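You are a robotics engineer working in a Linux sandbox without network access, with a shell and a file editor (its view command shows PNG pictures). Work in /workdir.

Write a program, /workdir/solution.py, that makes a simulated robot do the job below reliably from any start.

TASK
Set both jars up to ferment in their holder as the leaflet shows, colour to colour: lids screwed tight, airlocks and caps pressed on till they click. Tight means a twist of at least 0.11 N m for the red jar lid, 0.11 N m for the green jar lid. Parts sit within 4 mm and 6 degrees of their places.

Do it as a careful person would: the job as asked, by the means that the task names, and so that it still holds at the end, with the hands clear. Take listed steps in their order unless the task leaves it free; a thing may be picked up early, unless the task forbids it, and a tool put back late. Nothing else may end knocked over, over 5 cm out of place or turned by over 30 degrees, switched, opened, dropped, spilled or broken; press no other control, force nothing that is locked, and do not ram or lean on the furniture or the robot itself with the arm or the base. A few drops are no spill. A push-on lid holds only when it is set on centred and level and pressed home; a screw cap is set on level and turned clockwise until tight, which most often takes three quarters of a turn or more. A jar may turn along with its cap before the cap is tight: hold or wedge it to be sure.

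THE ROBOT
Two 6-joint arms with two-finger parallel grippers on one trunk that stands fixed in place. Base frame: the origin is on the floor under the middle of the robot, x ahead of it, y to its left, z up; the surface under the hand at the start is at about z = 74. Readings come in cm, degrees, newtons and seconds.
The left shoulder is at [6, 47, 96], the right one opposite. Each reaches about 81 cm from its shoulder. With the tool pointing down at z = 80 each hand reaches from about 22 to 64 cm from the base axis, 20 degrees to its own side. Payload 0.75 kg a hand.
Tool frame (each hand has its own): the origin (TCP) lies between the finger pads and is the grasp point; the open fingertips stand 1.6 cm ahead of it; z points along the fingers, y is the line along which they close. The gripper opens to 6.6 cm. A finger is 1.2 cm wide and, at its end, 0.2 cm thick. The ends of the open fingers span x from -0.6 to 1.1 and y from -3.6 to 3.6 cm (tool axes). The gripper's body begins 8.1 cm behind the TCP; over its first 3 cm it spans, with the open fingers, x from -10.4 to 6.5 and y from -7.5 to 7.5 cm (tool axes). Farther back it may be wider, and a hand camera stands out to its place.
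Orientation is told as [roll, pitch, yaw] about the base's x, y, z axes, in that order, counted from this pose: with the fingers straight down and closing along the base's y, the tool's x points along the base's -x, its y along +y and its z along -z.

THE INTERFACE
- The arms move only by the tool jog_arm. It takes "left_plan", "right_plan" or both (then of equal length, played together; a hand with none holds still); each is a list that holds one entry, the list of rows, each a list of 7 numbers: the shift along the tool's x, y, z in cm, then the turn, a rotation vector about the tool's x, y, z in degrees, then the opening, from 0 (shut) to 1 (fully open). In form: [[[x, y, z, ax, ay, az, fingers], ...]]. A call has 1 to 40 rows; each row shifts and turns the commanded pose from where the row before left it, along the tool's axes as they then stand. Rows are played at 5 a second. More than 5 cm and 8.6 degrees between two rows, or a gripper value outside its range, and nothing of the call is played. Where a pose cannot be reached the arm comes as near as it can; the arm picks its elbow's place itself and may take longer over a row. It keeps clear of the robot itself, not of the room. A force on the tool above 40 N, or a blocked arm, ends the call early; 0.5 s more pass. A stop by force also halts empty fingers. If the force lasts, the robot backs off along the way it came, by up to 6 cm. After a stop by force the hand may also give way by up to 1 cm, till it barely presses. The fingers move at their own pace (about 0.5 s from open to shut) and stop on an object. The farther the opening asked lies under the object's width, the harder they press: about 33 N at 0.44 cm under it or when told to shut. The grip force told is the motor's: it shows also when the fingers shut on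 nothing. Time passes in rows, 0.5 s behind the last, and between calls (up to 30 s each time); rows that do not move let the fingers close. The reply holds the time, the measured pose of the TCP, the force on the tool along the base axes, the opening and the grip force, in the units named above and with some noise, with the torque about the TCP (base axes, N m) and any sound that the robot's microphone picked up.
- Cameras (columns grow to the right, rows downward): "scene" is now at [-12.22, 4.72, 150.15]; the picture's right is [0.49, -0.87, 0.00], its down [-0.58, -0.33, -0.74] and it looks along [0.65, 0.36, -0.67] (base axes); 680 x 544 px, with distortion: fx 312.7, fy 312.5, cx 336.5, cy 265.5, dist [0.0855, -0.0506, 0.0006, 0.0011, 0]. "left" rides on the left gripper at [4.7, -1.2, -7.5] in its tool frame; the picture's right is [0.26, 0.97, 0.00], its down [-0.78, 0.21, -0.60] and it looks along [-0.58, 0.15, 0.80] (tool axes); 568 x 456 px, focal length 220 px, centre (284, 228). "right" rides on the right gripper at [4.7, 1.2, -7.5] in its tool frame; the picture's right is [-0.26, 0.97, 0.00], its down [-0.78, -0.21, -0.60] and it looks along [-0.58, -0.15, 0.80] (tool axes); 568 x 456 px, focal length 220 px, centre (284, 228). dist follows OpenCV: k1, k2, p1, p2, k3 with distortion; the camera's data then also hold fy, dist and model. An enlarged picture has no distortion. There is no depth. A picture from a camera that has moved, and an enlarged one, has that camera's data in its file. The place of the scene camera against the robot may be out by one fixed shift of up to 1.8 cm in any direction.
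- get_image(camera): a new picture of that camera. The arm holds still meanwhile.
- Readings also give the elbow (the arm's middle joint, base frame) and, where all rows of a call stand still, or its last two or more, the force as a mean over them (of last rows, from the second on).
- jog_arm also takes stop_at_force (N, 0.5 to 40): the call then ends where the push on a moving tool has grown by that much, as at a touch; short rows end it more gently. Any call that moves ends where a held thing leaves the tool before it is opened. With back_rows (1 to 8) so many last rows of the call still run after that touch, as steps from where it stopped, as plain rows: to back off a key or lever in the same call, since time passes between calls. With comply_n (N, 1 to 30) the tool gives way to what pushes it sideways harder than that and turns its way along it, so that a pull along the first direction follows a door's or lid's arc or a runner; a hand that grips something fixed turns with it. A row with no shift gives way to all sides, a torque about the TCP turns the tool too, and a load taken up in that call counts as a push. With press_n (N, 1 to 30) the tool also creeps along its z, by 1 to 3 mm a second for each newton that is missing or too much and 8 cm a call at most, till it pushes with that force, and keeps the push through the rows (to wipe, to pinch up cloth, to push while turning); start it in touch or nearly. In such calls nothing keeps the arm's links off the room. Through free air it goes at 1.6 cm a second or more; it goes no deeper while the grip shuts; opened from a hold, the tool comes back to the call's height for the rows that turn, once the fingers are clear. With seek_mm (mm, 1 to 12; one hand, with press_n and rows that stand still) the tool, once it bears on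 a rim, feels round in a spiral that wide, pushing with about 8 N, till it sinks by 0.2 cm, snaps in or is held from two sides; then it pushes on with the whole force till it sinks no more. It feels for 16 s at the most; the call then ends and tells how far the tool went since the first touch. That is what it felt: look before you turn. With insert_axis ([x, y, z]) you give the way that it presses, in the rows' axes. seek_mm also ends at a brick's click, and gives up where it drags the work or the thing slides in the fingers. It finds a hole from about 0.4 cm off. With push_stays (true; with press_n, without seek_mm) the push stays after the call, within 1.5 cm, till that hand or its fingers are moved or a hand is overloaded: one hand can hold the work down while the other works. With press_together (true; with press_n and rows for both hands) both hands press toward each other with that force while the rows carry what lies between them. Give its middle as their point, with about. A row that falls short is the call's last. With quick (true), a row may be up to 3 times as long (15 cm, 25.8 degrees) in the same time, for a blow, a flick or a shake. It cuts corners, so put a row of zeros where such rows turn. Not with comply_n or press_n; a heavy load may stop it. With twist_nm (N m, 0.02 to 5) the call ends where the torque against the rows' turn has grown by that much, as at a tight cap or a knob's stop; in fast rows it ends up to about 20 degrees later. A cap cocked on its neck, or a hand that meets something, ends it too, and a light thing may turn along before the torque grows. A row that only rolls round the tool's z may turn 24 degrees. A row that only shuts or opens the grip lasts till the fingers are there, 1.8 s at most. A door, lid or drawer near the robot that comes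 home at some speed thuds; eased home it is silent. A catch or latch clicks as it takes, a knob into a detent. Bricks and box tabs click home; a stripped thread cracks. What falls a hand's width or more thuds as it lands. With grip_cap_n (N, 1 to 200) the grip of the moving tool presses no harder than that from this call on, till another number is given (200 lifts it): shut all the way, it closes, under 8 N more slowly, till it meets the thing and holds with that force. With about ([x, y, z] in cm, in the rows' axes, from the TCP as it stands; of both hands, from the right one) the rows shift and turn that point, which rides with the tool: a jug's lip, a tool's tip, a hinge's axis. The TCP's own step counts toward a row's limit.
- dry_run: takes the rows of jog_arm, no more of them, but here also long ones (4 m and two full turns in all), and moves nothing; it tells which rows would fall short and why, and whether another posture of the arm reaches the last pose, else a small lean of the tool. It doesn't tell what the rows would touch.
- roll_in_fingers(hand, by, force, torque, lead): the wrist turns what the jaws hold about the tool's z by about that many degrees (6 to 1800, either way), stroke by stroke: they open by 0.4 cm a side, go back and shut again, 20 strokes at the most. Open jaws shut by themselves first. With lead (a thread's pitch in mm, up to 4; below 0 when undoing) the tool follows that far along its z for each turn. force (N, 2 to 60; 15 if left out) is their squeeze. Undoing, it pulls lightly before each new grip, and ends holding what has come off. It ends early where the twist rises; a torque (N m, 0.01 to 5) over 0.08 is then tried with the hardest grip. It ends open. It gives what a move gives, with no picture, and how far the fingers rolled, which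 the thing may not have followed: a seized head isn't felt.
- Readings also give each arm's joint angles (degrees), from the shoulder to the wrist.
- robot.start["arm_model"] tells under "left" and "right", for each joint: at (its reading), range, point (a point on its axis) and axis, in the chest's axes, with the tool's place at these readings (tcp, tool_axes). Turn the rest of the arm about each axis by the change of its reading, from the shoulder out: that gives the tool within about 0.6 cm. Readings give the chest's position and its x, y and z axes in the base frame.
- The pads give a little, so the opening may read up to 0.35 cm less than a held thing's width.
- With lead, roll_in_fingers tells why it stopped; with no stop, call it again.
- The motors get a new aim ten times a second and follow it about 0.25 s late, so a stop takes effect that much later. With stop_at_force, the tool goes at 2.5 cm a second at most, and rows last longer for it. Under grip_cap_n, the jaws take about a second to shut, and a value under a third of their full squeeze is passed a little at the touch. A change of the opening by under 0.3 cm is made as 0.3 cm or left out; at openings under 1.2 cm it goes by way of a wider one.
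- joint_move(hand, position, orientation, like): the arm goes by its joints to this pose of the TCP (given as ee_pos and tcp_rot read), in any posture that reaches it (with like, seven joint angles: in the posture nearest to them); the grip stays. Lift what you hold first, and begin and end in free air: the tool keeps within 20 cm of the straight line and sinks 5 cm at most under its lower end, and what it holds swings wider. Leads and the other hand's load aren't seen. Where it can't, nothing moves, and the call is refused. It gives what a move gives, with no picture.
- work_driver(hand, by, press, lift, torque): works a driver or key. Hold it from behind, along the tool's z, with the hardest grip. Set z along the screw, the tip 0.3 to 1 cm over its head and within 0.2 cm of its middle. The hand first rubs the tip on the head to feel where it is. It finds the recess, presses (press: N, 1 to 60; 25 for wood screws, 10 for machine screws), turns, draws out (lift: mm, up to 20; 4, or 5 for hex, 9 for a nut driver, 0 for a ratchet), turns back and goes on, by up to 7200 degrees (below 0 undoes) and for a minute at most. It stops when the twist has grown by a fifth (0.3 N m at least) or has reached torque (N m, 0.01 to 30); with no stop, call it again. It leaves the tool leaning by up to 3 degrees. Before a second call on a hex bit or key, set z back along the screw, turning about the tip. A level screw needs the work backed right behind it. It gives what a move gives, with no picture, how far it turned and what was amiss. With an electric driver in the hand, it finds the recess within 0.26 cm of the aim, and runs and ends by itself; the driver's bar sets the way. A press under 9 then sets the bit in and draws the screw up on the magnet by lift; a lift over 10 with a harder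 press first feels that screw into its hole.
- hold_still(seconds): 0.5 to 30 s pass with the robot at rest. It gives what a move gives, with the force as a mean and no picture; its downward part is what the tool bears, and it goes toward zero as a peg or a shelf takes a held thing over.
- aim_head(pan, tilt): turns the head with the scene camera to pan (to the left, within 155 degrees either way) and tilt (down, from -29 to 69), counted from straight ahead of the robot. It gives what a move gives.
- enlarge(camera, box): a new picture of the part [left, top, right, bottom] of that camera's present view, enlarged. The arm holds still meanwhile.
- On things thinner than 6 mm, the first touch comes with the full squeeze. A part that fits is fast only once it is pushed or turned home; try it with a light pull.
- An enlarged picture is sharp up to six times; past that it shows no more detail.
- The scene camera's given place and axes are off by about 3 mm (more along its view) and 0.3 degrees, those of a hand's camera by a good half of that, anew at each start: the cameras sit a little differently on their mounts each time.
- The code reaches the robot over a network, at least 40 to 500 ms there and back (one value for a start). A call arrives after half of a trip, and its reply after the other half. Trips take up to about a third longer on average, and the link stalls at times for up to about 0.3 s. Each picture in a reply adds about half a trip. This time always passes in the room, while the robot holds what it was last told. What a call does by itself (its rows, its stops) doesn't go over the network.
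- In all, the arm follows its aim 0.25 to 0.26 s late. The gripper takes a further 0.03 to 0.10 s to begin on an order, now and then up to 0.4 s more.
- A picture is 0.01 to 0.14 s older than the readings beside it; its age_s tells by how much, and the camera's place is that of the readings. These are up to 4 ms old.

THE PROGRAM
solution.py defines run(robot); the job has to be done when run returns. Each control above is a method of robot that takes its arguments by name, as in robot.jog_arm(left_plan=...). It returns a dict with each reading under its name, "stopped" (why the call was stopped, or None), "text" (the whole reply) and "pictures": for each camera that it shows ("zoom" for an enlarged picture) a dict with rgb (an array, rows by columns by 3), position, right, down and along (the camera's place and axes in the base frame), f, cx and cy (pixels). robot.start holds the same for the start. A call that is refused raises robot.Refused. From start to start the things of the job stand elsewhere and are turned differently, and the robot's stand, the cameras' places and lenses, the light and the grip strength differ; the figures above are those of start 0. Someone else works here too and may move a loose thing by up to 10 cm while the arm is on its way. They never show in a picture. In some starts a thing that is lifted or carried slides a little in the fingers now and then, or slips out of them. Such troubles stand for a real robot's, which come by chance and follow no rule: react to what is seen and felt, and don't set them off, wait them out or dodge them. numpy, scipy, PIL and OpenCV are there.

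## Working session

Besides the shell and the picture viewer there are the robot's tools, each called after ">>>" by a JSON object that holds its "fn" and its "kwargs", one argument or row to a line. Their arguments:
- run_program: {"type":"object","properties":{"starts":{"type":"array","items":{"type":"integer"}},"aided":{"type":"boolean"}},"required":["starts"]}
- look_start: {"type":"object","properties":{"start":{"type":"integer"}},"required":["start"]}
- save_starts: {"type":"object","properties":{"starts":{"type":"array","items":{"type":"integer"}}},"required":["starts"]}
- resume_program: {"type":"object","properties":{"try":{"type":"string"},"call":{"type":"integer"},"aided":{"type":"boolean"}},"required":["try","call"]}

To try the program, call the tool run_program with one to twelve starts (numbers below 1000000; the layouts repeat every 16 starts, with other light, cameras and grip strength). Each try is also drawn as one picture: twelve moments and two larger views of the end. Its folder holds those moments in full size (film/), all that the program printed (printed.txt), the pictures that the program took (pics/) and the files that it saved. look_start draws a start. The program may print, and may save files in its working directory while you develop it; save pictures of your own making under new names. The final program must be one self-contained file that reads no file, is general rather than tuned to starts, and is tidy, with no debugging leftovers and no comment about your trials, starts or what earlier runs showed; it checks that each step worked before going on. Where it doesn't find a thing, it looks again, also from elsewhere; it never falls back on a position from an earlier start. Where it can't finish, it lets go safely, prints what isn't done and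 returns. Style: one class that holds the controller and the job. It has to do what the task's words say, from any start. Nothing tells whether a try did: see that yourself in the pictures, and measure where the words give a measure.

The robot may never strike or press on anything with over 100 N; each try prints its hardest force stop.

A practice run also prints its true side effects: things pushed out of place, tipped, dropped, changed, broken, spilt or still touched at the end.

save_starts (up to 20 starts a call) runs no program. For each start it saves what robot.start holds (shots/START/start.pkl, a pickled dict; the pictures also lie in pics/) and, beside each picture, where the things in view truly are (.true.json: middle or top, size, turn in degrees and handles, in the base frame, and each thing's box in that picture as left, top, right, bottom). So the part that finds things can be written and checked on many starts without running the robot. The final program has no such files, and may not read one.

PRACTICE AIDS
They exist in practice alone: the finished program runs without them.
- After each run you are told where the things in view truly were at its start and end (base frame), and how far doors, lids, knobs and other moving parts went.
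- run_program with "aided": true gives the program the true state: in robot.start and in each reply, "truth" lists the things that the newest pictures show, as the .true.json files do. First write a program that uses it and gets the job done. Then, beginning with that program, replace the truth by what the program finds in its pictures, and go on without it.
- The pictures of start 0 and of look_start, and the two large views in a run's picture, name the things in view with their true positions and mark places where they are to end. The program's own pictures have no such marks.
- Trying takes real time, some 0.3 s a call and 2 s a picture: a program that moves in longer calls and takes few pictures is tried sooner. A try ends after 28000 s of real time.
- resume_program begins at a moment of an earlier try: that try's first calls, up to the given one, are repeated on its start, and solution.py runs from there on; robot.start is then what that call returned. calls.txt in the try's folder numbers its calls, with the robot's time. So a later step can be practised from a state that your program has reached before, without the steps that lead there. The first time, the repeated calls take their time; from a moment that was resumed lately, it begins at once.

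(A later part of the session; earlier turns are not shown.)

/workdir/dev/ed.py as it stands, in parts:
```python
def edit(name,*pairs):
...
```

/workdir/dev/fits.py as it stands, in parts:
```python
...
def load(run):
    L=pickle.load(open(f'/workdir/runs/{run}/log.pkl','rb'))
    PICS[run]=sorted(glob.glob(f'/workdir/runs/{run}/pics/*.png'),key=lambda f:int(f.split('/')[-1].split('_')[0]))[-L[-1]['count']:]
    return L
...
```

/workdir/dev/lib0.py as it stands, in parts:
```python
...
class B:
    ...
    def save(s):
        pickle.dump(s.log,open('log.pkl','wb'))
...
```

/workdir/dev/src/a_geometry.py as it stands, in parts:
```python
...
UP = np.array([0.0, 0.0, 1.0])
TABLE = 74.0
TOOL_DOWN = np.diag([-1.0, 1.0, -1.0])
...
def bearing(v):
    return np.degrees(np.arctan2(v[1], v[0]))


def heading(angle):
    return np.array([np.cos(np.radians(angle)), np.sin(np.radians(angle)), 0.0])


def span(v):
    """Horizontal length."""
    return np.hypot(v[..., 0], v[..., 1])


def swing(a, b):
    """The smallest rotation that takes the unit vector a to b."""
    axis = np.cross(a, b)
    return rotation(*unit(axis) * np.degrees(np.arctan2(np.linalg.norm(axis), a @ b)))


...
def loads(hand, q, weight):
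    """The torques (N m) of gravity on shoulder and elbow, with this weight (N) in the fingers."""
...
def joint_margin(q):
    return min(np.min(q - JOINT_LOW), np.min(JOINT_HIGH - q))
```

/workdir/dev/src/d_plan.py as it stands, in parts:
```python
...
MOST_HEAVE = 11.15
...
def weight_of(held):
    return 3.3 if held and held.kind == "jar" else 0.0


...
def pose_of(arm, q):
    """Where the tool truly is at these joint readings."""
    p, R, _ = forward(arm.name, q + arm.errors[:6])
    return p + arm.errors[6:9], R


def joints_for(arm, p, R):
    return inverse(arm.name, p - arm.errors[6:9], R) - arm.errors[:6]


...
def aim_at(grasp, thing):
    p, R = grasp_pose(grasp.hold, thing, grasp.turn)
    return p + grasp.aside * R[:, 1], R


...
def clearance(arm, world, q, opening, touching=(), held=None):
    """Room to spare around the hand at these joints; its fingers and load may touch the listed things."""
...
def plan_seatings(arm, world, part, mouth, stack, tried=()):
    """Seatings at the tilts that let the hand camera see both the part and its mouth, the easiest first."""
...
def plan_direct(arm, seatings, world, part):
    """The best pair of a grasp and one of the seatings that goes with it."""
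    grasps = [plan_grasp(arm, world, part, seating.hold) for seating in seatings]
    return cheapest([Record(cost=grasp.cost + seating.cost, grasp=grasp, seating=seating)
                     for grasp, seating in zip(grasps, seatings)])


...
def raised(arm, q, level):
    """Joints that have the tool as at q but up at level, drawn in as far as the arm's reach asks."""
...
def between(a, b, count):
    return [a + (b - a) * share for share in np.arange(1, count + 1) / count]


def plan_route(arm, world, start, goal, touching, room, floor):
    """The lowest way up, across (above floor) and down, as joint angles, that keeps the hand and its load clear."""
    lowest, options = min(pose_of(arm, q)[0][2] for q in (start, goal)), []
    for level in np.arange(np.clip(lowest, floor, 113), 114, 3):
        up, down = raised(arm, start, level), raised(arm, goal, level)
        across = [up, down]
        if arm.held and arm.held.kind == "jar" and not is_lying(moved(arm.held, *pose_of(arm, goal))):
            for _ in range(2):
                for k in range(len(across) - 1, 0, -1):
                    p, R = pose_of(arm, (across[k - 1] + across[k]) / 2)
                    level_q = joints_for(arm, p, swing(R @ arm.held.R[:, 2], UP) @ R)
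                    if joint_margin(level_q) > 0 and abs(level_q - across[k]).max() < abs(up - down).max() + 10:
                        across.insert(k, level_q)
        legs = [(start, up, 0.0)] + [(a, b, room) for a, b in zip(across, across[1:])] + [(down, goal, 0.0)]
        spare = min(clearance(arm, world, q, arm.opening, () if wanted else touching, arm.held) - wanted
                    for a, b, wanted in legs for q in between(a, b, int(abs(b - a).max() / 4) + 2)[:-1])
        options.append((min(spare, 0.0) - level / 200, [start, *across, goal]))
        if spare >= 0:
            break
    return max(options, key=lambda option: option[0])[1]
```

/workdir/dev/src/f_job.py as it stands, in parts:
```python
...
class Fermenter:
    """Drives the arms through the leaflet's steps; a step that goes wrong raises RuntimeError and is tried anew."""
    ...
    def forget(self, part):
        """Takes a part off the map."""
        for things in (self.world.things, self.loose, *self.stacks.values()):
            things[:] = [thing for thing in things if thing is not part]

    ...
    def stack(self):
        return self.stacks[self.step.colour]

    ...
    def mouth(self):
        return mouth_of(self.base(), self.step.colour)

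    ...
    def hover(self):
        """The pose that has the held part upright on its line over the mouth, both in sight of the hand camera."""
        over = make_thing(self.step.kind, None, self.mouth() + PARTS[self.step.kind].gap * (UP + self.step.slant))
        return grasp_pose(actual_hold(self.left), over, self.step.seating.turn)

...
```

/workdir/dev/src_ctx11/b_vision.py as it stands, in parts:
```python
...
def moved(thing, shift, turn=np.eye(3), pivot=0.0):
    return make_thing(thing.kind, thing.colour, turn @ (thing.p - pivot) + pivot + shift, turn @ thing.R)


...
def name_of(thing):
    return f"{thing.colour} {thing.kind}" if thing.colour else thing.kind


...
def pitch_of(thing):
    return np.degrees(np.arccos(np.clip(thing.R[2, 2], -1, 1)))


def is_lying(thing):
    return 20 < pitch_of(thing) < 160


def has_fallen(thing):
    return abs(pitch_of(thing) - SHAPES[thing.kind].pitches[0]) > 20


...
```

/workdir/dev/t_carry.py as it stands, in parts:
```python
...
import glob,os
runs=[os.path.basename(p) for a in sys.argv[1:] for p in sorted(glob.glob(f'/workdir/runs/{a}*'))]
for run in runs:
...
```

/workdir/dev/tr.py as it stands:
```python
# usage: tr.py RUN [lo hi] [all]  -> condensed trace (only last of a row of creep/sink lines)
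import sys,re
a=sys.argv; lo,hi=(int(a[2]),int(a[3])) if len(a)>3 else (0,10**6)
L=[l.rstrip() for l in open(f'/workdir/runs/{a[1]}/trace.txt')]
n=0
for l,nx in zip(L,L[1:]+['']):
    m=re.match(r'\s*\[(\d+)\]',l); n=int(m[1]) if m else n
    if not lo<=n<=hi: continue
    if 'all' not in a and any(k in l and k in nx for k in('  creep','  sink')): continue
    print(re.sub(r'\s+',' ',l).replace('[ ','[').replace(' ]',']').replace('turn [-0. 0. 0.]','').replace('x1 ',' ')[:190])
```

```bash
cd /workdir/dev; cat > t_slip2.py <<'E'
from fits import *
for run,lo,hi in (('038_start49',112,117),('045_start74',113,120),('045_start70',111,124),('049_start112',112,125),('045_start74',490,496),('049_start119',197,200),('037_start14',195,198),('037_start15',227,230)):
    L=pickle.load(open(f'/workdir/runs/{run}/log.pkl','rb')); print(run)
    for d in L:
        if d['type']=='call' and lo<=d['n']<=hi:
            r=d['reply']
            if 'left_ee_pos' in r:
                R=Rotation.from_euler('xyz',r['left_tcp_rot'],degrees=True).as_matrix()@TOOL_DOWN
                print('  ',d['n'],d['name'],len(d['args'].get('left_plan',[[]])[0]),r['time_s'],r['left_ee_pos'],'z',R[:,2],'op',r['left_opening'],r['left_finger_force'],r['left_ft_force'],[o[:30] for o in d['odd']])
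    T=[d for d in L if d['type']=='call' and d['n']>hi and d['reply'].get('truth')]
    if T:
        for t in T[0]['reply']['truth']:
            if 'jar' in str(t.get('name')) and 'lid' not in t['name'] or 'airlock' in t['name'] and lo>400: print('     ',T[0]['n'],t)
E
python3 t_slip2.py | cut -c1-250; python3 tr.py 049_start112 112 120;  python3 tr.py 045_start70 111 120
```

```text
038_start49
   112 jog_arm 8 273.6 [60.54, 46.18, 81.77] z [ 0.42  0.01 -0.91] op 6.59 0.0 [-3.1, 0.8, 2.2] []
   113 jog_arm 1 275.5 [60.59, 46.17, 81.74] z [ 0.42  0.01 -0.91] op 5.84 31.9 [-7.2, 0.3, 2.2] []
   114 jog_arm 6 277.6 [60.85, 46.15, 85.03] z [ 0.43  0.01 -0.9 ] op 5.84 31.8 [1.1, 0.6, -7.0] []
   115 jog_arm 30 281.4 [61.67, 34.84, 88.97] z [ 0.44 -0.07 -0.9 ] op 0.0 24.4 [0.3, 0.6, -0.5] ['stopped in row 12 (left hand):']
   116 joint_move 0 282.5 [61.64, 34.8, 88.7] z [ 0.43 -0.07 -0.9 ] op 0.0 25.0 [0.0, 0.3, 0.5] []
   117 jog_arm 1 284.1 [61.58, 34.82, 88.55] z [ 0.43 -0.07 -0.9 ] op 6.59 0.1 [1.1, -1.4, 1.1] []
      118 {'name': 'jar holder', 'centre': [55.7, 6.2, 75.5], 'size': [21.0, 10.0, 3.0], 'yaw': 3.0, 'tilt': 0, 'foot_top_z': [74.0, 77.0]}
      118 {'name': 'beet jar', 'centre': [51.0, 35.1, 77.0], 'size': [5.9, 5.9, 11.5], 'yaw': -116.0, 'tilt': 90, 'foot_top_z': [73.3, 80.6]}
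      118 {'name': 'bean jar', 'centre': [61.2, 6.4, 80.6], 'size': [5.9, 5.9, 11.5], 'yaw': 81.0, 'tilt': 0, 'foot_top_z': [74.8, 86.3]}
045_start74
   113 jog_arm 8 228.5 [36.65, 38.52, 81.43] z [ 0.31  0.26 -0.91] op 6.6 0.1 [-1.6, -0.4, 1.3] []
   114 jog_arm 1 230.0 [36.68, 38.53, 81.39] z [ 0.31  0.25 -0.91] op 5.84 25.3 [-1.5, 1.3, 3.8] []
   115 jog_arm 6 231.8 [36.85, 38.44, 84.44] z [ 0.32  0.25 -0.91] op 5.84 26.0 [0.2, -0.3, -8.5] []
   116 hold_still 0 232.8 [36.88, 38.43, 84.48] z [ 0.32  0.25 -0.91] op 5.84 26.4 [0.8, 0.5, -7.3] []
   118 jog_arm 37 235.3 [37.43, 38.11, 87.81] z [ 0.34  0.24 -0.91] op 0.0 20.5 [-1.7, 1.1, -1.3] ['stopped in row 6 (left hand): ']
   119 joint_move 0 236.1 [37.43, 38.1, 87.8] z [ 0.34  0.24 -0.91] op 0.0 20.5 [-0.2, 0.0, 1.2] []
   120 jog_arm 1 237.3 [37.41, 38.11, 87.78] z [ 0.34  0.25 -0.91] op 6.6 0.1 [0.2, 0.0, 1.9] []
      121 {'name': 'jar holder', 'centre': [44.1, 8.1, 75.5], 'size': [21.0, 10.0, 3.0], 'yaw': -98.0, 'tilt': 0, 'foot_top_z': [74.0, 77.0]}
      121 {'name': 'beet jar', 'centre': [37.5, 39.2, 79.8], 'size': [5.9, 5.9, 11.5], 'yaw': -175.0, 'tilt': 0, 'foot_top_z': [74.0, 85.5]}
      121 {'name': 'bean jar', 'centre': [43.3, 2.6, 80.6], 'size': [5.9, 5.9, 11.5], 'yaw': 162.0, 'tilt': 0, 'foot_top_z': [74.8, 86.3]}
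045_start70
   111 jog_arm 8 229.5 [55.74, 40.41, 81.76] z [ 0.35 -0.23 -0.91] op 6.61 0.0 [-4.9, 0.8, 1.7] []
   112 jog_arm 1 231.0 [55.78, 40.4, 81.75] z [ 0.36 -0.23 -0.91] op 5.83 31.1 [-6.9, 1.3, 3.5] []
   113 jog_arm 6 233.4 [56.14, 40.15, 85.16] z [ 0.37 -0.23 -0.9 ] op 5.58 31.3 [0.5, 0.5, -8.3] []
   114 hold_still 0 234.5 [56.19, 40.13, 85.21] z [ 0.37 -0.23 -0.9 ] op 5.58 30.9 [0.0, -0.1, -6.8] []
   116 jog_arm 11 238.0 [56.32, 40.09, 87.49] z [ 0.39 -0.23 -0.89] op 5.58 31.0 [0.4, -0.9, -7.4] []
   117 hold_still 0 239.1 [56.37, 40.1, 87.54] z [ 0.39 -0.23 -0.89] op 5.58 30.9 [0.2, -0.2, -7.5] []
   119 jog_arm 10 242.4 [56.18, 40.1, 84.65] z [ 0.38 -0.24 -0.89] op 5.58 30.7 [0.8, -1.0, -1.7] []
   120 jog_arm 3 243.6 [56.25, 39.98, 84.71] z [ 0.39 -0.24 -0.89] op 5.58 30.8 [-0.9, 0.1, -2.6] []
   121 jog_arm 1 244.7 [56.29, 39.94, 84.76] z [ 0.39 -0.25 -0.89] op 6.59 0.1 [-1.0, -0.7, -1.2] []
   122 jog_arm 10 247.3 [53.27, 42.08, 91.14] z [ 0.39 -0.25 -0.89] op 6.59 0.0 [6.6, -1.0, -1.5] []
   123 hold_still 0 248.4 [53.24, 42.09, 91.14] z [ 0.39 -0.24 -0.89] op 6.59 0.1 [6.2, 0.2, -2.0] []
      125 {'name': 'jar holder', 'centre': [45.5, 7.7, 75.5], 'size': [21.0, 10.0, 3.0], 'yaw': 96.0, 'tilt': 0, 'foot_top_z': [74.0, 77.0]}
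      125 {'name': 'beet jar', 'centre': [46.1, 2.1, 80.6], 'size': [5.9, 5.9, 11.5], 'yaw': -136.0, 'tilt': 0, 'foot_top_z': [74.8, 86.3]}
      125 {'name': 'bean jar', 'centre': [56.3, 40.2, 79.8], 'size': [5.9, 5.9, 11.5], 'yaw': 161.0, 'tilt': 0, 'foot_top_z': [74.0, 85.5]}
049_start112
   112 jog_arm 8 233.9 [51.8, 39.24, 81.6] z [ 0.34 -0.26 -0.91] op 6.59 0.1 [-2.9, 0.7, 1.8] []
   113 jog_arm 1 235.5 [51.91, 39.2, 81.58] z [ 0.34 -0.26 -0.9 ] op 5.81 32.7 [-3.0, 1.4, 3.9] []
   114 jog_arm 6 237.9 [52.37, 39.1, 85.05] z [ 0.36 -0.26 -0.9 ] op 5.75 32.5 [-0.8, -1.1, -6.0] []
   115 hold_still 0 239.0 [52.38, 39.09, 85.12] z [ 0.36 -0.27 -0.89] op 5.75 32.8 [0.6, -0.2, -5.9] []
   117 jog_arm 11 242.9 [52.12, 39.13, 87.29] z [ 0.38 -0.26 -0.89] op 5.75 32.8 [2.9, 0.0, -6.3] []
   118 hold_still 0 244.1 [52.12, 39.12, 87.32] z [ 0.38 -0.26 -0.89] op 5.75 32.9 [2.7, -0.3, -6.1] []
   120 jog_arm 9 247.6 [52.17, 38.97, 84.71] z [ 0.37 -0.26 -0.89] op 5.75 32.8 [0.4, -0.2, 0.0] []
   121 jog_arm 3 248.8 [52.23, 38.81, 84.78] z [ 0.38 -0.26 -0.89] op 5.75 32.6 [-2.7, -0.1, -3.7] []
   122 jog_arm 1 249.9 [52.44, 38.82, 84.94] z [ 0.38 -0.26 -0.89] op 6.59 0.0 [1.2, 0.0, -1.0] []
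   123 jog_arm 10 252.6 [49.38, 40.9, 91.48] z [ 0.38 -0.26 -0.88] op 6.59 0.1 [4.7, -0.7, -1.3] []
   124 hold_still 0 253.7 [49.34, 40.93, 91.51] z [ 0.38 -0.26 -0.89] op 6.59 0.1 [3.7, -0.5, -1.4] []
045_start74
   490 jog_arm 6 927.9 [28.8, 10.27, 77.72] z [-0.24 -0.46 -0.85] op 4.36 0.1 [-2.2, 2.5, 3.2] []
   491 jog_arm 6 929.7 [28.79, 10.21, 76.05] z [-0.25 -0.46 -0.85] op 4.36 0.1 [-2.3, 1.7, 2.1] []
   492 jog_arm 1 930.7 [28.86, 10.1, 76.07] z [-0.25 -0.46 -0.85] op 3.1 25.8 [-1.9, 1.2, 2.6] []
   493 jog_arm 6 932.5 [28.85, 10.12, 79.04] z [-0.24 -0.46 -0.85] op 3.1 25.7 [3.0, -2.5, -3.1] []
   494 jog_arm 40 937.2 [30.48, 12.81, 94.52] z [-0.13 -0.32 -0.94] op 0.0 20.6 [0.7, 0.5, 2.7] ['heard: thud', 'stopped in row 19 (left hand):']
   495 joint_move 0 938.0 [30.51, 12.86, 94.45] z [-0.13 -0.32 -0.94] op 0.0 20.3 [-0.6, -0.1, 1.5] []
   496 jog_arm 1 939.1 [30.51, 12.88, 94.38] z [-0.13 -0.32 -0.94] op 4.36 0.1 [-0.4, 0.7, 0.6] []
      497 {'name': 'jar holder', 'centre': [44.1, 8.2, 75.5], 'size': [21.0, 10.0, 3.0], 'yaw': -98.0, 'tilt': 0, 'foot_top_z': [74.0, 77.0]}
      497 {'name': 'beet jar', 'centre': [44.7, 13.6, 80.5], 'size': [5.9, 5.9, 11.5], 'yaw': -2.0, 'tilt': 0, 'foot_top_z': [74.8, 86.3]}
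      497 {'name': 'airlock float', 'centre': [29.9, 2.4, 75.6], 'size': [2.0, 2.0, 3.2], 'yaw': -82.0, 'tilt': 0, 'foot_top_z': [74.0, 77.2]}
      497 {'name': 'bean jar', 'centre': [43.3, 2.7, 80.5], 'size': [5.9, 5.9, 11.5], 'yaw': 51.0, 'tilt': 0, 'foot_top_z': [74.8, 86.3]}
      497 {'name': 'airlock float', 'centre': [33.7, -13.4, 75.6], 'size': [2.0, 2.0, 3.2], 'yaw': 140.0, 'tilt': 0, 'foot_top_z': [74.0, 77.2]}
      497 {'name': 'red airlock', 'centre': [25.2, -10.9, 75.6], 'size': [3.3, 3.3, 6.8], 'yaw': 130.0, 'tilt': 90, 'foot_top_z': [73.6, 77.6]}
      497 {'name': 'red airlock cap', 'centre': [25.4, -14.9, 74.6], 'size': [4.0, 4.0, 1.3], 'yaw': 123.0, 'tilt': 0, 'foot_top_z': [74.0, 75.3]}
      497 {'name': 'green airlock', 'centre': [43.3, 2.7, 89.8], 'size': [3.3, 3.3, 6.8], 'yaw': 175.0, 'tilt': 0, 'foot_top_z': [86.4, 93.2]}
      497 {'name': 'green airlock cap', 'centre': [63.4, -16.8, 74.6], 'size': [4.0, 4.0, 1.3], 'yaw': 94.0, 'tilt': 0, 'foot_top_z': [74.0, 75.3]}
049_start119
   197 jog_arm 7 373.9 [46.18, 41.22, 78.55] z [ 0.27  0.31 -0.91] op 3.56 0.1 [-3.2, 2.6, 1.5] []
   198 jog_arm 7 376.0 [46.75, 41.84, 77.19] z [ 0.27  0.31 -0.91] op 3.56 0.1 [-3.5, 2.0, 2.0] []
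   199 jog_arm 1 377.1 [46.81, 41.75, 77.17] z [ 0.27  0.3  -0.91] op 0.0 20.6 [-4.6, 1.1, 2.2] []
   200 jog_arm 1 378.7 [46.84, 41.77, 77.18] z [ 0.27  0.31 -0.91] op 3.59 0.0 [-0.2, -0.3, 0.8] []
037_start14
   195 jog_arm 6 365.2 [35.21, 31.04, 78.55] z [ 0.31  0.28 -0.91] op 3.59 0.0 [0.7, 0.3, 2.4] []
   196 jog_arm 7 367.2 [35.69, 31.82, 77.15] z [ 0.3   0.28 -0.91] op 3.59 0.1 [-3.0, 1.9, 1.9] []
   197 jog_arm 1 368.3 [35.75, 31.86, 77.11] z [ 0.29  0.28 -0.91] op 0.0 25.8 [-2.2, 2.5, 0.9] []
   198 jog_arm 1 369.3 [35.77, 31.84, 77.12] z [ 0.29  0.28 -0.91] op 3.61 0.0 [-2.6, 2.7, 1.9] []
      199 {'name': 'jar holder', 'centre': [46.2, 9.7, 75.5], 'size': [21.0, 10.0, 3.0], 'yaw': -84.0, 'tilt': 0, 'foot_top_z': [74.0, 77.0]}
      199 {'name': 'beet jar', 'centre': [45.7, 15.1, 80.5], 'size': [5.9, 5.9, 11.5], 'yaw': -110.0, 'tilt': 0, 'foot_top_z': [74.8, 86.3]}
      199 {'name': 'bean jar', 'centre': [46.8, 4.1, 80.5], 'size': [5.9, 5.9, 11.5], 'yaw': -18.0, 'tilt': 0, 'foot_top_z': [74.8, 86.3]}
037_start15
   227 jog_arm 7 433.9 [33.52, 46.09, 78.78] z [ 0.   -0.42 -0.91] op 3.6 0.1 [0.7, 0.4, 2.6] ['stops so far: 2']
   228 jog_arm 7 435.9 [33.58, 45.12, 77.37] z [ 0.01 -0.42 -0.91] op 3.6 0.0 [1.3, 1.4, 2.1] ['stops so far: 2']
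   229 jog_arm 1 436.9 [33.54, 45.09, 77.36] z [ 0.   -0.42 -0.91] op 0.0 25.8 [0.5, 1.0, 2.4] ['stops so far: 2']
   230 jog_arm 1 437.9 [33.53, 45.07, 77.35] z [ 0.   -0.42 -0.91] op 3.6 0.1 [0.6, -0.4, 2.8] ['stops so far: 2']
      231 {'name': 'jar holder', 'centre': [51.6, 10.8, 75.5], 'size': [21.0, 10.0, 3.0], 'yaw': 148.0, 'tilt': 0, 'foot_top_z': [74.0, 77.0]}
      231 {'name': 'beet jar', 'centre': [56.3, 7.8, 80.5], 'size': [5.9, 5.9, 11.5], 'yaw': -114.0, 'tilt': 0, 'foot_top_z': [74.8, 86.3]}
      231 {'name': 'bean jar', 'centre': [47.0, 13.7, 80.5], 'size': [5.9, 5.9, 11.5], 'yaw': 63.0, 'tilt': 0, 'foot_top_z': [74.8, 86.3]}
 [112] grasp error [-0.07 0.16 -0.07] force [-2.9, 0.7, 1.8]
 [113] width 5.81
 [116] fit jar q0.38 shift [-0.3 0.17 -0.1] turn [-0.3 1.4 0.]
 [116] fit jar q0.42 shift [-0.2 0.08 -1.06] turn [0.9 3.4 0.]
 [116] fit jar q0.42 shift [-0.02 -0.14 -0.24] turn [0.8 3. -0.]
 [116] fit jar q0.68 shift [-0.23 0.12 -1.08] turn [-0.1 2.1 0.]
 [116] fit jar q0.68 shift [-0.2 0.12 -0.08] turn [-0. 2.1 0.]
 [116] slid [-0.55 0.11 -3.07]
[116] t239 cpu28 put_down
 [119] fit jar q0.67 shift [-0.01 0. 0.01] turn [-0.1 -0. 0.]
 [119] fit jar q0.67 shift [-0.01 0. 0.01] turn [-0.1 -0. 0.]
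 [119] fit jar q0.67 shift [-0. 0. 1.01] turn [-0.1 -0. 0.]
 [119] fit jar q0.67 shift [-0. 0. 2.] turn [-0. -0. 0.]
 [119] fit jar q0.44 shift [0.29 -0.43 1.09] turn [0.9 0.5 -0.]
 [111] grasp error [-0.09 -0.01 0.07] force [-4.9, 0.8, 1.7]
 [112] width 5.83
 [115] fit jar q0.36 shift [-0.17 0.03 -0.16] turn [-0.6 0.2 0.]
 [115] fit jar q0.44 shift [-0.29 0.17 -1.33] turn [1. 2.3 -0.]
 [115] fit jar q0.66 shift [-0.33 0.17 -1.79] turn [0.4 1.3 -0.]
 [115] fit jar q0.66 shift [-0.31 0.17 -0.8] turn [0.4 1.3 -0.]
 [115] fit jar q0.66 shift [-0.28 0.16 0.2] turn [0.4 1.3 -0.]
 [115] slid [-0.51 0.22 -2.79]
[115] t234 cpu24 put_down
 [118] fit jar q0.65 shift [0. -0. -0.] turn [-0. -0. -0.]
 [118] fit jar q0.65 shift [0. -0. -0.] turn [-0. -0. -0.]
 [118] fit jar q0.65 shift [0.01 -0. 0.99] turn [-0. -0. -0.]
 [118] fit jar q0.65 shift [0.01 -0. 1.99] turn [-0. 0. -0.]
 [118] fit jar q0.40 shift [0.71 -0.38 0.94] turn [-1.2 0.7 0.]
```

```bash
cd /workdir/dev; python3 - <<'E'
from fits import *
L=load('049_start113')
for d in L:
    if d['type']=='state':
        try: S=pickle.loads(d['state'])
        except Exception as e: print(e); break
        h=S['holder']; print(d['n'],d['step'],h.p,'yaw %.1f'%bearing(h.R[:,0]),[(name_of(t),t.p[:2].round(1).tolist()) for t in S['loose']] if d['n']<90 else '')
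        if d['n']>300: break
E
ls ../runs/049_start113/film ../runs/049_start113/pics | head -40; sed -n 1,116p src/a_geometry.py
```

```text
62 ('jar', 'green') [54.63  5.63 74.  ] yaw 2.6 [('red jar', [59.7, 45.9]), ('green jar', [42.6, 38.3]), ('red lid', [44.3, 27.2]), ('green lid', [61.1, 21.6]), ('red airlock', [30.0, 15.4]), ('green airlock', [55.6, -8.6]), ('weight', [63.2, 33.3]), ('weight', [44.2, 15.8]), ('red cap', [55.0, -17.0]), ('green cap', [46.6, -7.5]), ('float', [39.1, -17.0]), ('float', [52.8, 15.0])]
435 ('jar', 'red') [54.63  5.63 74.  ] yaw 2.6 
../runs/049_start113/film:
00_0s.png
01_57s.png
02_111s.png
03_189s.png
04_306s.png
05_465s.png
06_729s.png
07_868s.png
08_1062s.png
09_1224s.png
10_1509s.png
11_1736s.png

../runs/049_start113/pics:
000_left.json
000_left.png
000_right.json
000_right.png
000_scene.json
000_scene.png
008_scene.json
008_scene.png
009_zoom.json
009_zoom.png
010_zoom.json
010_zoom.png
011_zoom.json
011_zoom.png
012_zoom.json
012_zoom.png
013_zoom.json
013_zoom.png
014_zoom.json
014_zoom.png
018_zoom.json
018_zoom.png
022_zoom.json
022_zoom.png
026_zoom.json
"""Sets two jars up to ferment: jars, weights, lids, airlocks, floats and caps, in that order.

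The head camera maps the table. Each arm is calibrated against that map with its hand camera,
which then guides every grasp and every fit. Lengths are in cm, angles in degrees.
"""
from contextlib import suppress
from functools import partial
from types import SimpleNamespace as Record

import cv2
import numpy as np
from scipy.optimize import least_squares
from scipy.spatial.transform import Rotation

# ---------------------------------------------------------------- geometry and kinematics

UP = np.array([0.0, 0.0, 1.0])
TABLE = 74.0
TOOL_DOWN = np.diag([-1.0, 1.0, -1.0])
SHOULDER = {"left": np.array([6.0, 47.0, 96.0]), "right": np.array([6.0, -47.0, 96.0])}
UPPER_ARM, FOREARM, HAND = np.hypot(30, 6), 30.0, 20.0
ELBOW_RISE = np.degrees(np.arctan2(30, 6))
JOINT_LOW = np.array([-150, -80, 22, -160, 14, -165])
JOINT_HIGH = np.array([150, 66, 165, 160, 118, 165])


def unit(v):
    return v / np.maximum(np.linalg.norm(v, axis=-1, keepdims=True), 1e-12)


def rotation(*vector):
    return cv2.Rodrigues(np.radians(np.array(vector, float)))[0]


def rotvec(R):
    return np.degrees(Rotation.from_matrix(R).as_rotvec())


def bearing(v):
    return np.degrees(np.arctan2(v[1], v[0]))


def heading(angle):
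    return np.array([np.cos(np.radians(angle)), np.sin(np.radians(angle)), 0.0])


def span(v):
    """Horizontal length."""
    return np.hypot(v[..., 0], v[..., 1])


def swing(a, b):
    """The smallest rotation that takes the unit vector a to b."""
    axis = np.cross(a, b)
    return rotation(*unit(axis) * np.degrees(np.arctan2(np.linalg.norm(axis), a @ b)))


def tool_axes(azimuth, tilt):
    """Fingers down, then raised by tilt towards azimuth; they close along a level line."""
    return rotation(0, 0, azimuth) @ rotation(0, -tilt, 0) @ TOOL_DOWN


def forward(hand, q):
    """Tool place, tool axes and Jacobian (per degree) for the six joint angles."""
    shoulder, waist = SHOULDER[hand], rotation(0, 0, q[0])
    elbow = shoulder + UPPER_ARM * (waist @ rotation(0, q[1] - ELBOW_RISE, 0))[:, 0]
    forearm = waist @ rotation(0, q[1] + q[2] - 90, 0)
    wrist = elbow + FOREARM * forearm[:, 0]
    bent = forearm @ rotation(-q[3], 0, 0) @ rotation(0, q[4], 0)
    R = bent @ rotation(-q[5], 0, 0) @ rotation(0, -90, 0) @ TOOL_DOWN
    p = wrist + HAND * R[:, 2]
    axes = np.array([UP, waist[:, 1], waist[:, 1], -forearm[:, 0], bent[:, 1], -bent[:, 0]])
    levers = p - np.array([shoulder, shoulder, elbow, wrist, wrist, wrist])
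    return p, R, np.vstack([np.radians(np.cross(axes, levers)).T, axes.T])


def inverse(hand, p, R):
    """Joint angles for a tool pose; beyond its reach the arm comes out straight."""
    wrist = p - HAND * R[:, 2] - SHOULDER[hand]
    cosine = (wrist @ wrist - UPPER_ARM ** 2 - FOREARM ** 2) / (2 * UPPER_ARM * FOREARM)
    bend = np.arccos(np.clip(cosine, -1, 1))
    rise = np.degrees(np.arctan2(wrist[2], span(wrist))
                      + np.arctan2(FOREARM * np.sin(bend), UPPER_ARM + FOREARM * np.cos(bend)))
    bend = np.degrees(bend)
    forearm = rotation(0, 0, bearing(wrist)) @ rotation(0, bend - rise, 0)
    M = forearm.T @ R @ TOOL_DOWN @ rotation(0, 90, 0)
    turns = np.degrees([-np.arctan2(M[1, 0], -M[2, 0]), np.arccos(np.clip(M[0, 0], -1, 1)),
                        -np.arctan2(M[0, 1], M[0, 2])])
    return np.r_[bearing(wrist), ELBOW_RISE - rise, bend + 90 - ELBOW_RISE, turns]


def wrist_motion(hand, q):
    """How the wrist's place follows the three big joints (per degree)."""
    _, R, J = forward(hand, q)
    return J[:3, :3] - np.radians(np.cross(J[3:, :3].T, HAND * R[:, 2])).T


def descents(hand, q):
    """How far outward the wrist goes for each cm by which the shoulder, and by which the elbow, lowers it."""
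    J = wrist_motion(hand, q)
    return heading(q[0]) @ J[:, 1:] / -J[2, 1:]


def loads(hand, q, weight):
    """The torques (N m) of gravity on shoulder and elbow, with this weight (N) in the fingers."""
    p, R, _ = forward(hand, q)
    elbow = UPPER_ARM * np.cos(np.radians(ELBOW_RISE - q[1]))
    levers = (p - np.outer([HAND, 12, 0], R[:, 2]) - SHOULDER[hand]) @ heading(q[0])
    weights = np.array([4.4, 7.4, weight])
    return (8.3 * elbow + weights @ levers) / 100, weights @ (levers - elbow) / 100


def joint_margin(q):
    return min(np.min(q - JOINT_LOW), np.min(JOINT_HIGH - q))
```

```bash
cd /workdir/runs/049_start113; ls pics | grep -E "^0(0|1|7|8)" | grep png | tr '\n' ' '; python3 - <<'E'
from PIL import Image
a=Image.open('pics/008_scene.png'); b=Image.open([f'pics/{n:03d}_scene.png' for n in range(70,90) if __import__('os').path.exists(f'pics/{n:03d}_scene.png')][0])
box=(130,100,530,400)
im=Image.new('RGB',(1600,600)); im.paste(a.crop(box).resize((800,600),Image.LANCZOS),(0,0)); im.paste(b.crop(box).resize((800,600),Image.LANCZOS),(800,0)); im.save('/workdir/pics/a.png')
E
```

```text
000_left.png 000_right.png 000_scene.png 008_scene.png 009_zoom.png 010_zoom.png 011_zoom.png 012_zoom.png 013_zoom.png 014_zoom.png 018_zoom.png 073_zoom.png 076_zoom.png 080_zoom.png 085_zoom.png Traceback (most recent call last):
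  File "<stdin>", line 2, in <module>
IndexError: list index out of range
```

View /workdir/pics/a.png

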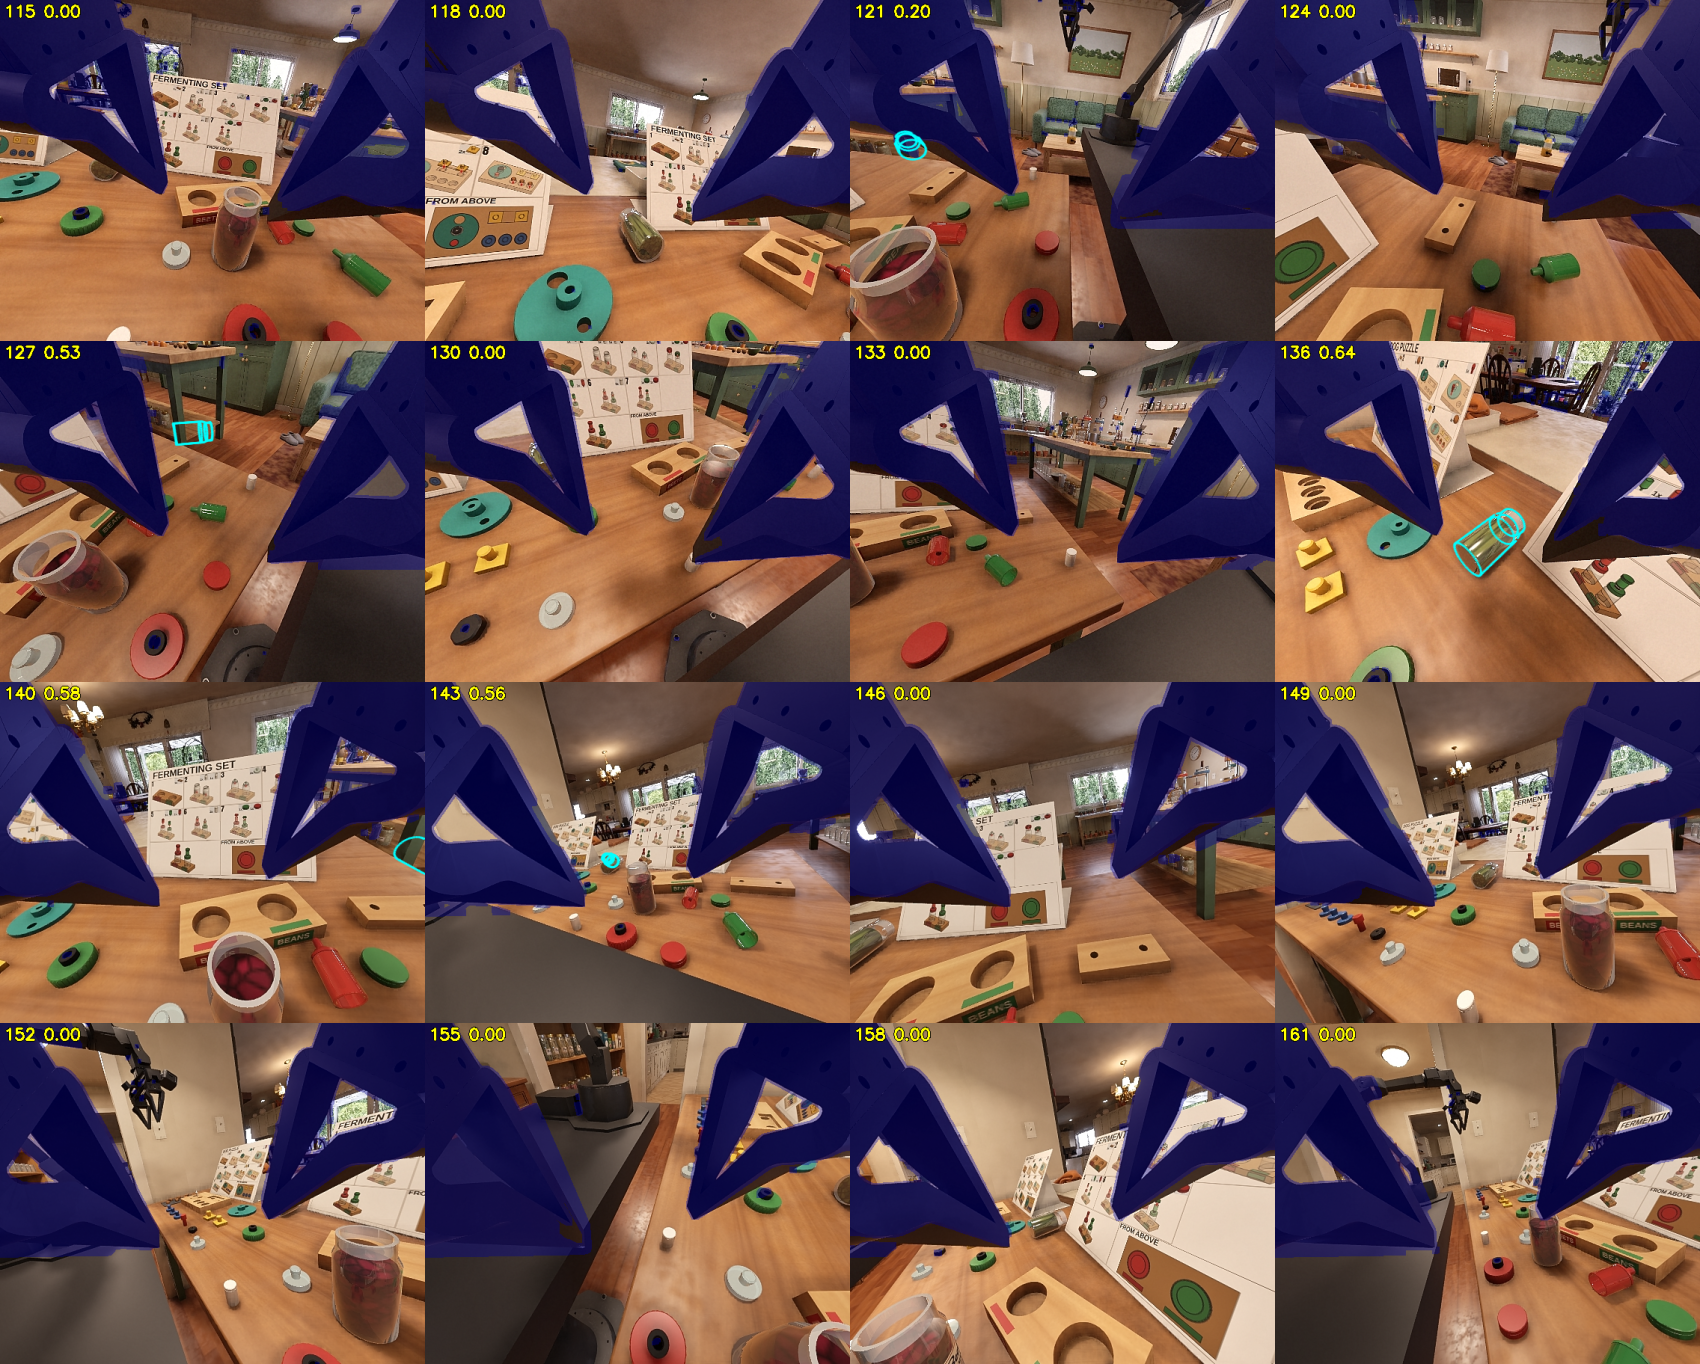

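```bash
cd /workdir/runs/049_start113; ls pics | grep scene.png | head -4; python3 - <<'E'
from PIL import Image
import glob
F=sorted(glob.glob('pics/*.png'),key=lambda f:int(f.split('/')[1].split('_')[0]))
S=[i for i,f in enumerate(F) if 'scene' in f][1:3]
im=Image.new('RGB',(6*280,2*230+450))
for r,i in enumerate(S):
    im.paste(Image.open(F[i]).crop((130,110,550,335)).resize((840,450),Image.LANCZOS),(840*r,0))
    for k in range(6): im.paste(Image.open(F[i+1+k]).resize((280,225)),(280*k,450+230*r))
im.save('/workdir/pics/a.png')
E
```

```text
000_scene.png
008_scene.png
100_scene.png
158_scene.png
```

View /workdir/pics/a.png

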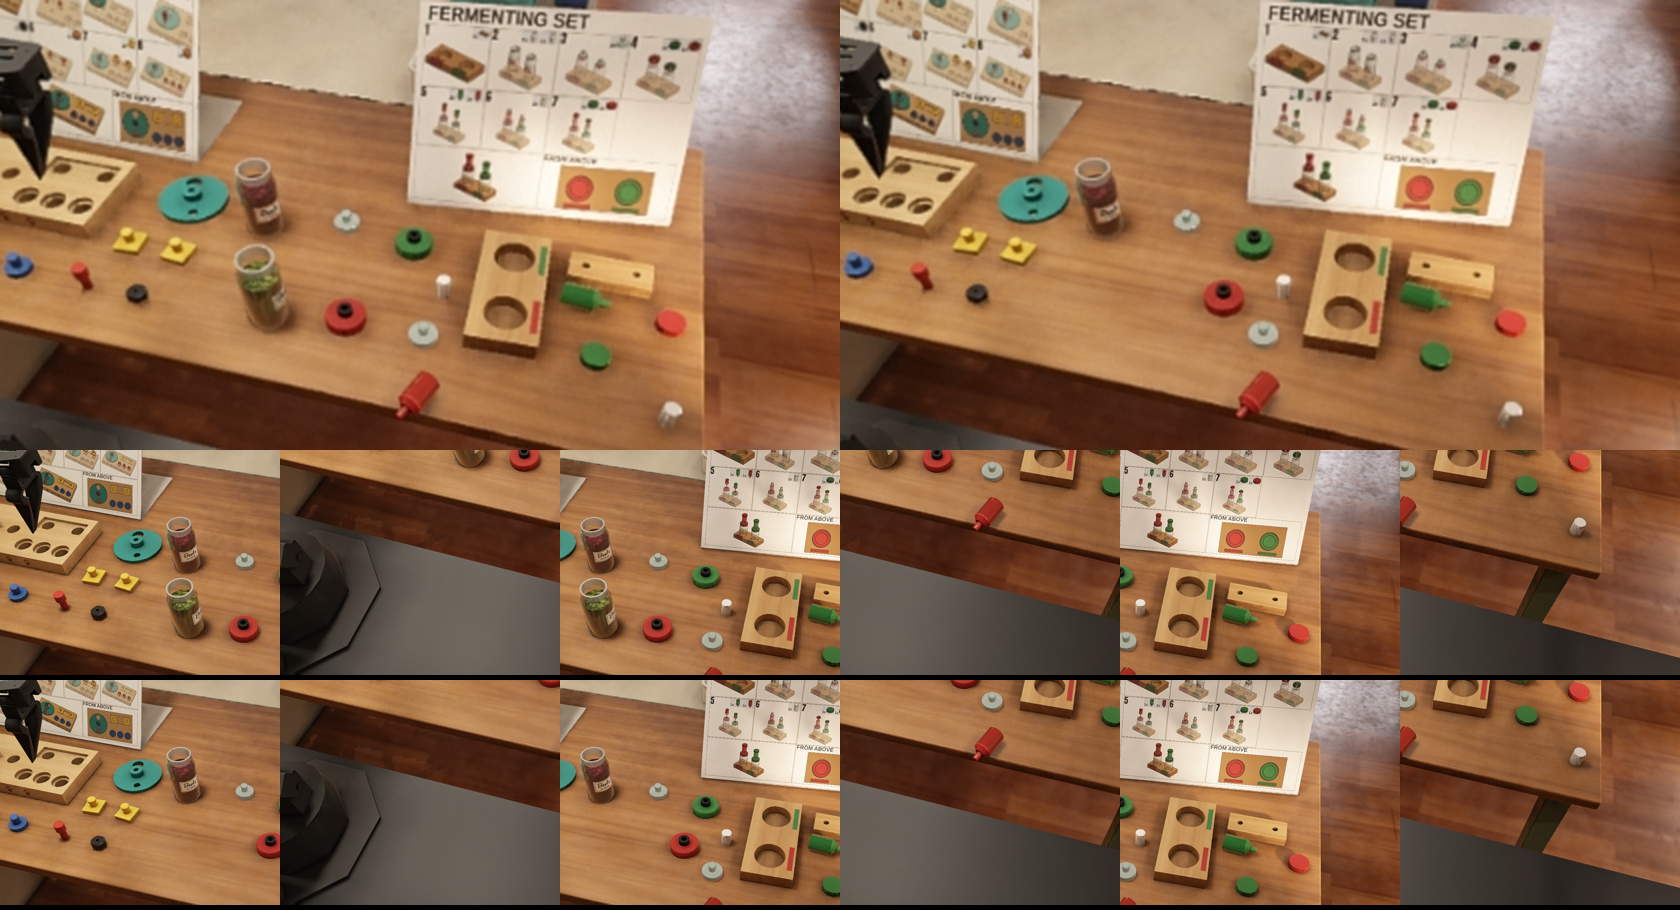

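```bash
cd /workdir/dev; cp -r src src_ctx12; cat ed.py
python3 - <<'E'
from ed import edit
edit('d_plan',('def plan_route(arm, world, start, goal, touching, room, floor):','    return max(options, key=lambda option: option[0])[1]'),
'''def upright_crossings(arm, up, down):
    """Ways across that keep a held jar upright and at its height: the direct one, then ever wider bends."""
    direct = between(up, down, 4)[:-1]
    levels = between(pose_of(arm, up)[0][2], pose_of(arm, down)[0][2], 4)
    for bend in BENDS:
        way = []
        for q, level, outward in zip(direct, levels, bend):
            p, R = pose_of(arm, q)
            bent = joints_for(arm, np.r_[p[:2], level] + outward * heading(q[0]), swing(R @ arm.held.R[:, 2], UP) @ R)
            heavy = outward > 0 and loads(arm.name, bent, weight_of(arm.held))[0] > 0.95 * MOST_HEAVE
            way.append(q if heavy or joint_margin(bent) < 0 or abs(bent - q).max() > 50 else bent)
        yield [up, *way, down]


def plan_route(arm, world, start, goal, touching, room, floor):
    """The lowest way up, across (above floor) and down, as joint angles, that keeps the hand and its load clear."""
    lowest, options = min(pose_of(arm, q)[0][2] for q in (start, goal)), []
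    full = arm.held and arm.held.kind == "jar" and not is_lying(moved(arm.held, *pose_of(arm, goal)))
    for level in np.arange(np.clip(lowest, floor, 113), 114, 1.5 if full else 3):
        up, down = raised(arm, start, level), raised(arm, goal, level)
        for across in upright_crossings(arm, up, down) if full else [[up, down]]:
            legs = [(start, up, 0.0)] + [(a, b, room) for a, b in zip(across, across[1:])] + [(down, goal, 0.0)]
            spare = min(clearance(arm, world, q, arm.opening, () if wanted else touching, arm.held) - wanted
                        for a, b, wanted in legs for q in between(a, b, int(abs(b - a).max() / 4) + 2)[:-1])
            if spare >= 0:
                return [start, *across, goal]
            options.append((spare - level / 200, [start, *across, goal]))
    return max(options, key=lambda option: option[0])[1]''',
'PLATE = Record(','''BENDS = [(0, 0, 0)] + [width * np.array(shape) for width in (-5, 5, -10, 10, -15)
                       for shape in ((1, 0.7, 0.3), (0.3, 0.7, 1), (1, 1, 1))]
PLATE = Record(''')
E
tail -45 src/d_plan.py | head -12
cat > t_route.py <<'E'
# usage: t_route.py RUN.. -> the jar's route, old and new
from fits import *
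import glob,os,time
old={}; exec(''.join(open(f).read() for f in sorted(glob.glob('/workdir/dev/src_ctx12/*.py'))),old)
runs=[os.path.basename(p) for a in sys.argv[1:] for p in sorted(glob.glob(f'/workdir/runs/{a}*'))]
def dense(c): return [q for a,b in zip(c,c[1:]) for q in between(a,b,12)]
for run in runs:
    L=pickle.load(open(f'/workdir/runs/{run}/log.pkl','rb'))
    for d in L:
        if d['type']=='state' and d['step'][0]=='jar':
            J=Fermenter.__new__(Fermenter); vars(J).update(pickle.loads(d['state'])); arm=J.left
            part=[p for p in J.loose if (p.kind,p.colour)==d['step']]
            if not part or has_fallen(part[0]): continue
            part=part[0]
            S=plan_seatings(arm,J.world,part,J.mouth(),J.stack()+[J.holder]); plan=plan_direct(arm,S,J.world,part)
            if plan.cost==np.inf: continue
            p,R=aim_at(plan.grasp,part); arm.held,arm.hold=moved(part,-p@R,R.T),plan.grasp.hold; arm.opening=6.6
            J.step.seating=plan.seating; J.forget(part); start=joints_for(arm,p+3.3*UP,R)
            p,R=J.hover(); goal=joints_for(arm,p+1.5*UP,R); s=f"{run[-3:]} {d['step'][1]:5s} tilt {arm.hold.tilt}"
            for f in (old['plan_route'],plan_route):
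                t=time.time(); c=f(arm,J.world,start,goal,J.stack()+[J.holder],1.5,0); t=time.time()-t
                Q=dense(c); H=[moved(arm.held,*pose_of(arm,q)) for q in Q]; z=[h.p[2]-TABLE for h in H]
                off=max(span(pose_of(arm,q)[0]-pose_of(arm,r)[0]) for q,r in zip(c[2:-2],between(c[1],c[-2],4)))
                s+=f" | up {z[11]:4.1f} top {max(z):4.1f} lean {max(pitch_of(h) for h in H):4.1f} room {min(clearance(arm,J.world,q,6.6,(),arm.held) for q in Q[11:]):4.1f} heave {max(loads('left',q,3.3)[0] for q in Q[11:]):4.1f} off {off:2.0f} t {t:.1f}"
            print(s)
E
python3 t_route.py 049 045
```

```text
def edit(name,*pairs):
    path=name if '/' in name else f'/workdir/dev/src/{name}.py'; s=open(path).read()
    for a,b in zip(pairs[::2],pairs[1::2]):
        if isinstance(a,tuple):
            i=s.index(a[0]); j=s.index(a[1],i); s=s[:i]+b+s[j:]
        else:
            assert s.count(a)==1,(s.count(a),a); s=s.replace(a,b)
    open(path,'w').write(s)
        return q
    inward = -heading(q[0])
    for pull in np.arange(0, 25, 1.0):
        high = joints_for(arm, np.r_[p[:2], level] + pull * inward, R)
        if high[2] > JOINT_LOW[2]:
            break
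    if high[4] < JOINT_LOW[4] or abs(high - q)[[3, 5]].max() > 70:
        high = q - [0, np.degrees((level - p[2]) / span(p - SHOULDER[arm.name])), 0, 0, 0, 0]
    return high


def between(a, b, count):Traceback (most recent call last):
  File "/workdir/dev/t_route.py", line 2, in <module>
    from fits import *
  File "/workdir/dev/fits.py", line 4, in <module>
    exec(''.join(open(f).read() for f in sorted(glob.glob('/workdir/dev/src/*.py'))))
    ~~~~^^^^^^^^^^^^^^^^^^^^^^^^^^^^^^^^^^^^^^^^^^^^^^^^^^^^^^^^^^^^^^^^^^^^^^^^^^^^^
  File "<string>", line 1114
    return max(options, key=lambda option: option[0])[1]    return max(options, key=lambda option: option[0])[1]
                                                            ^^^^^^
SyntaxError: invalid syntax
```

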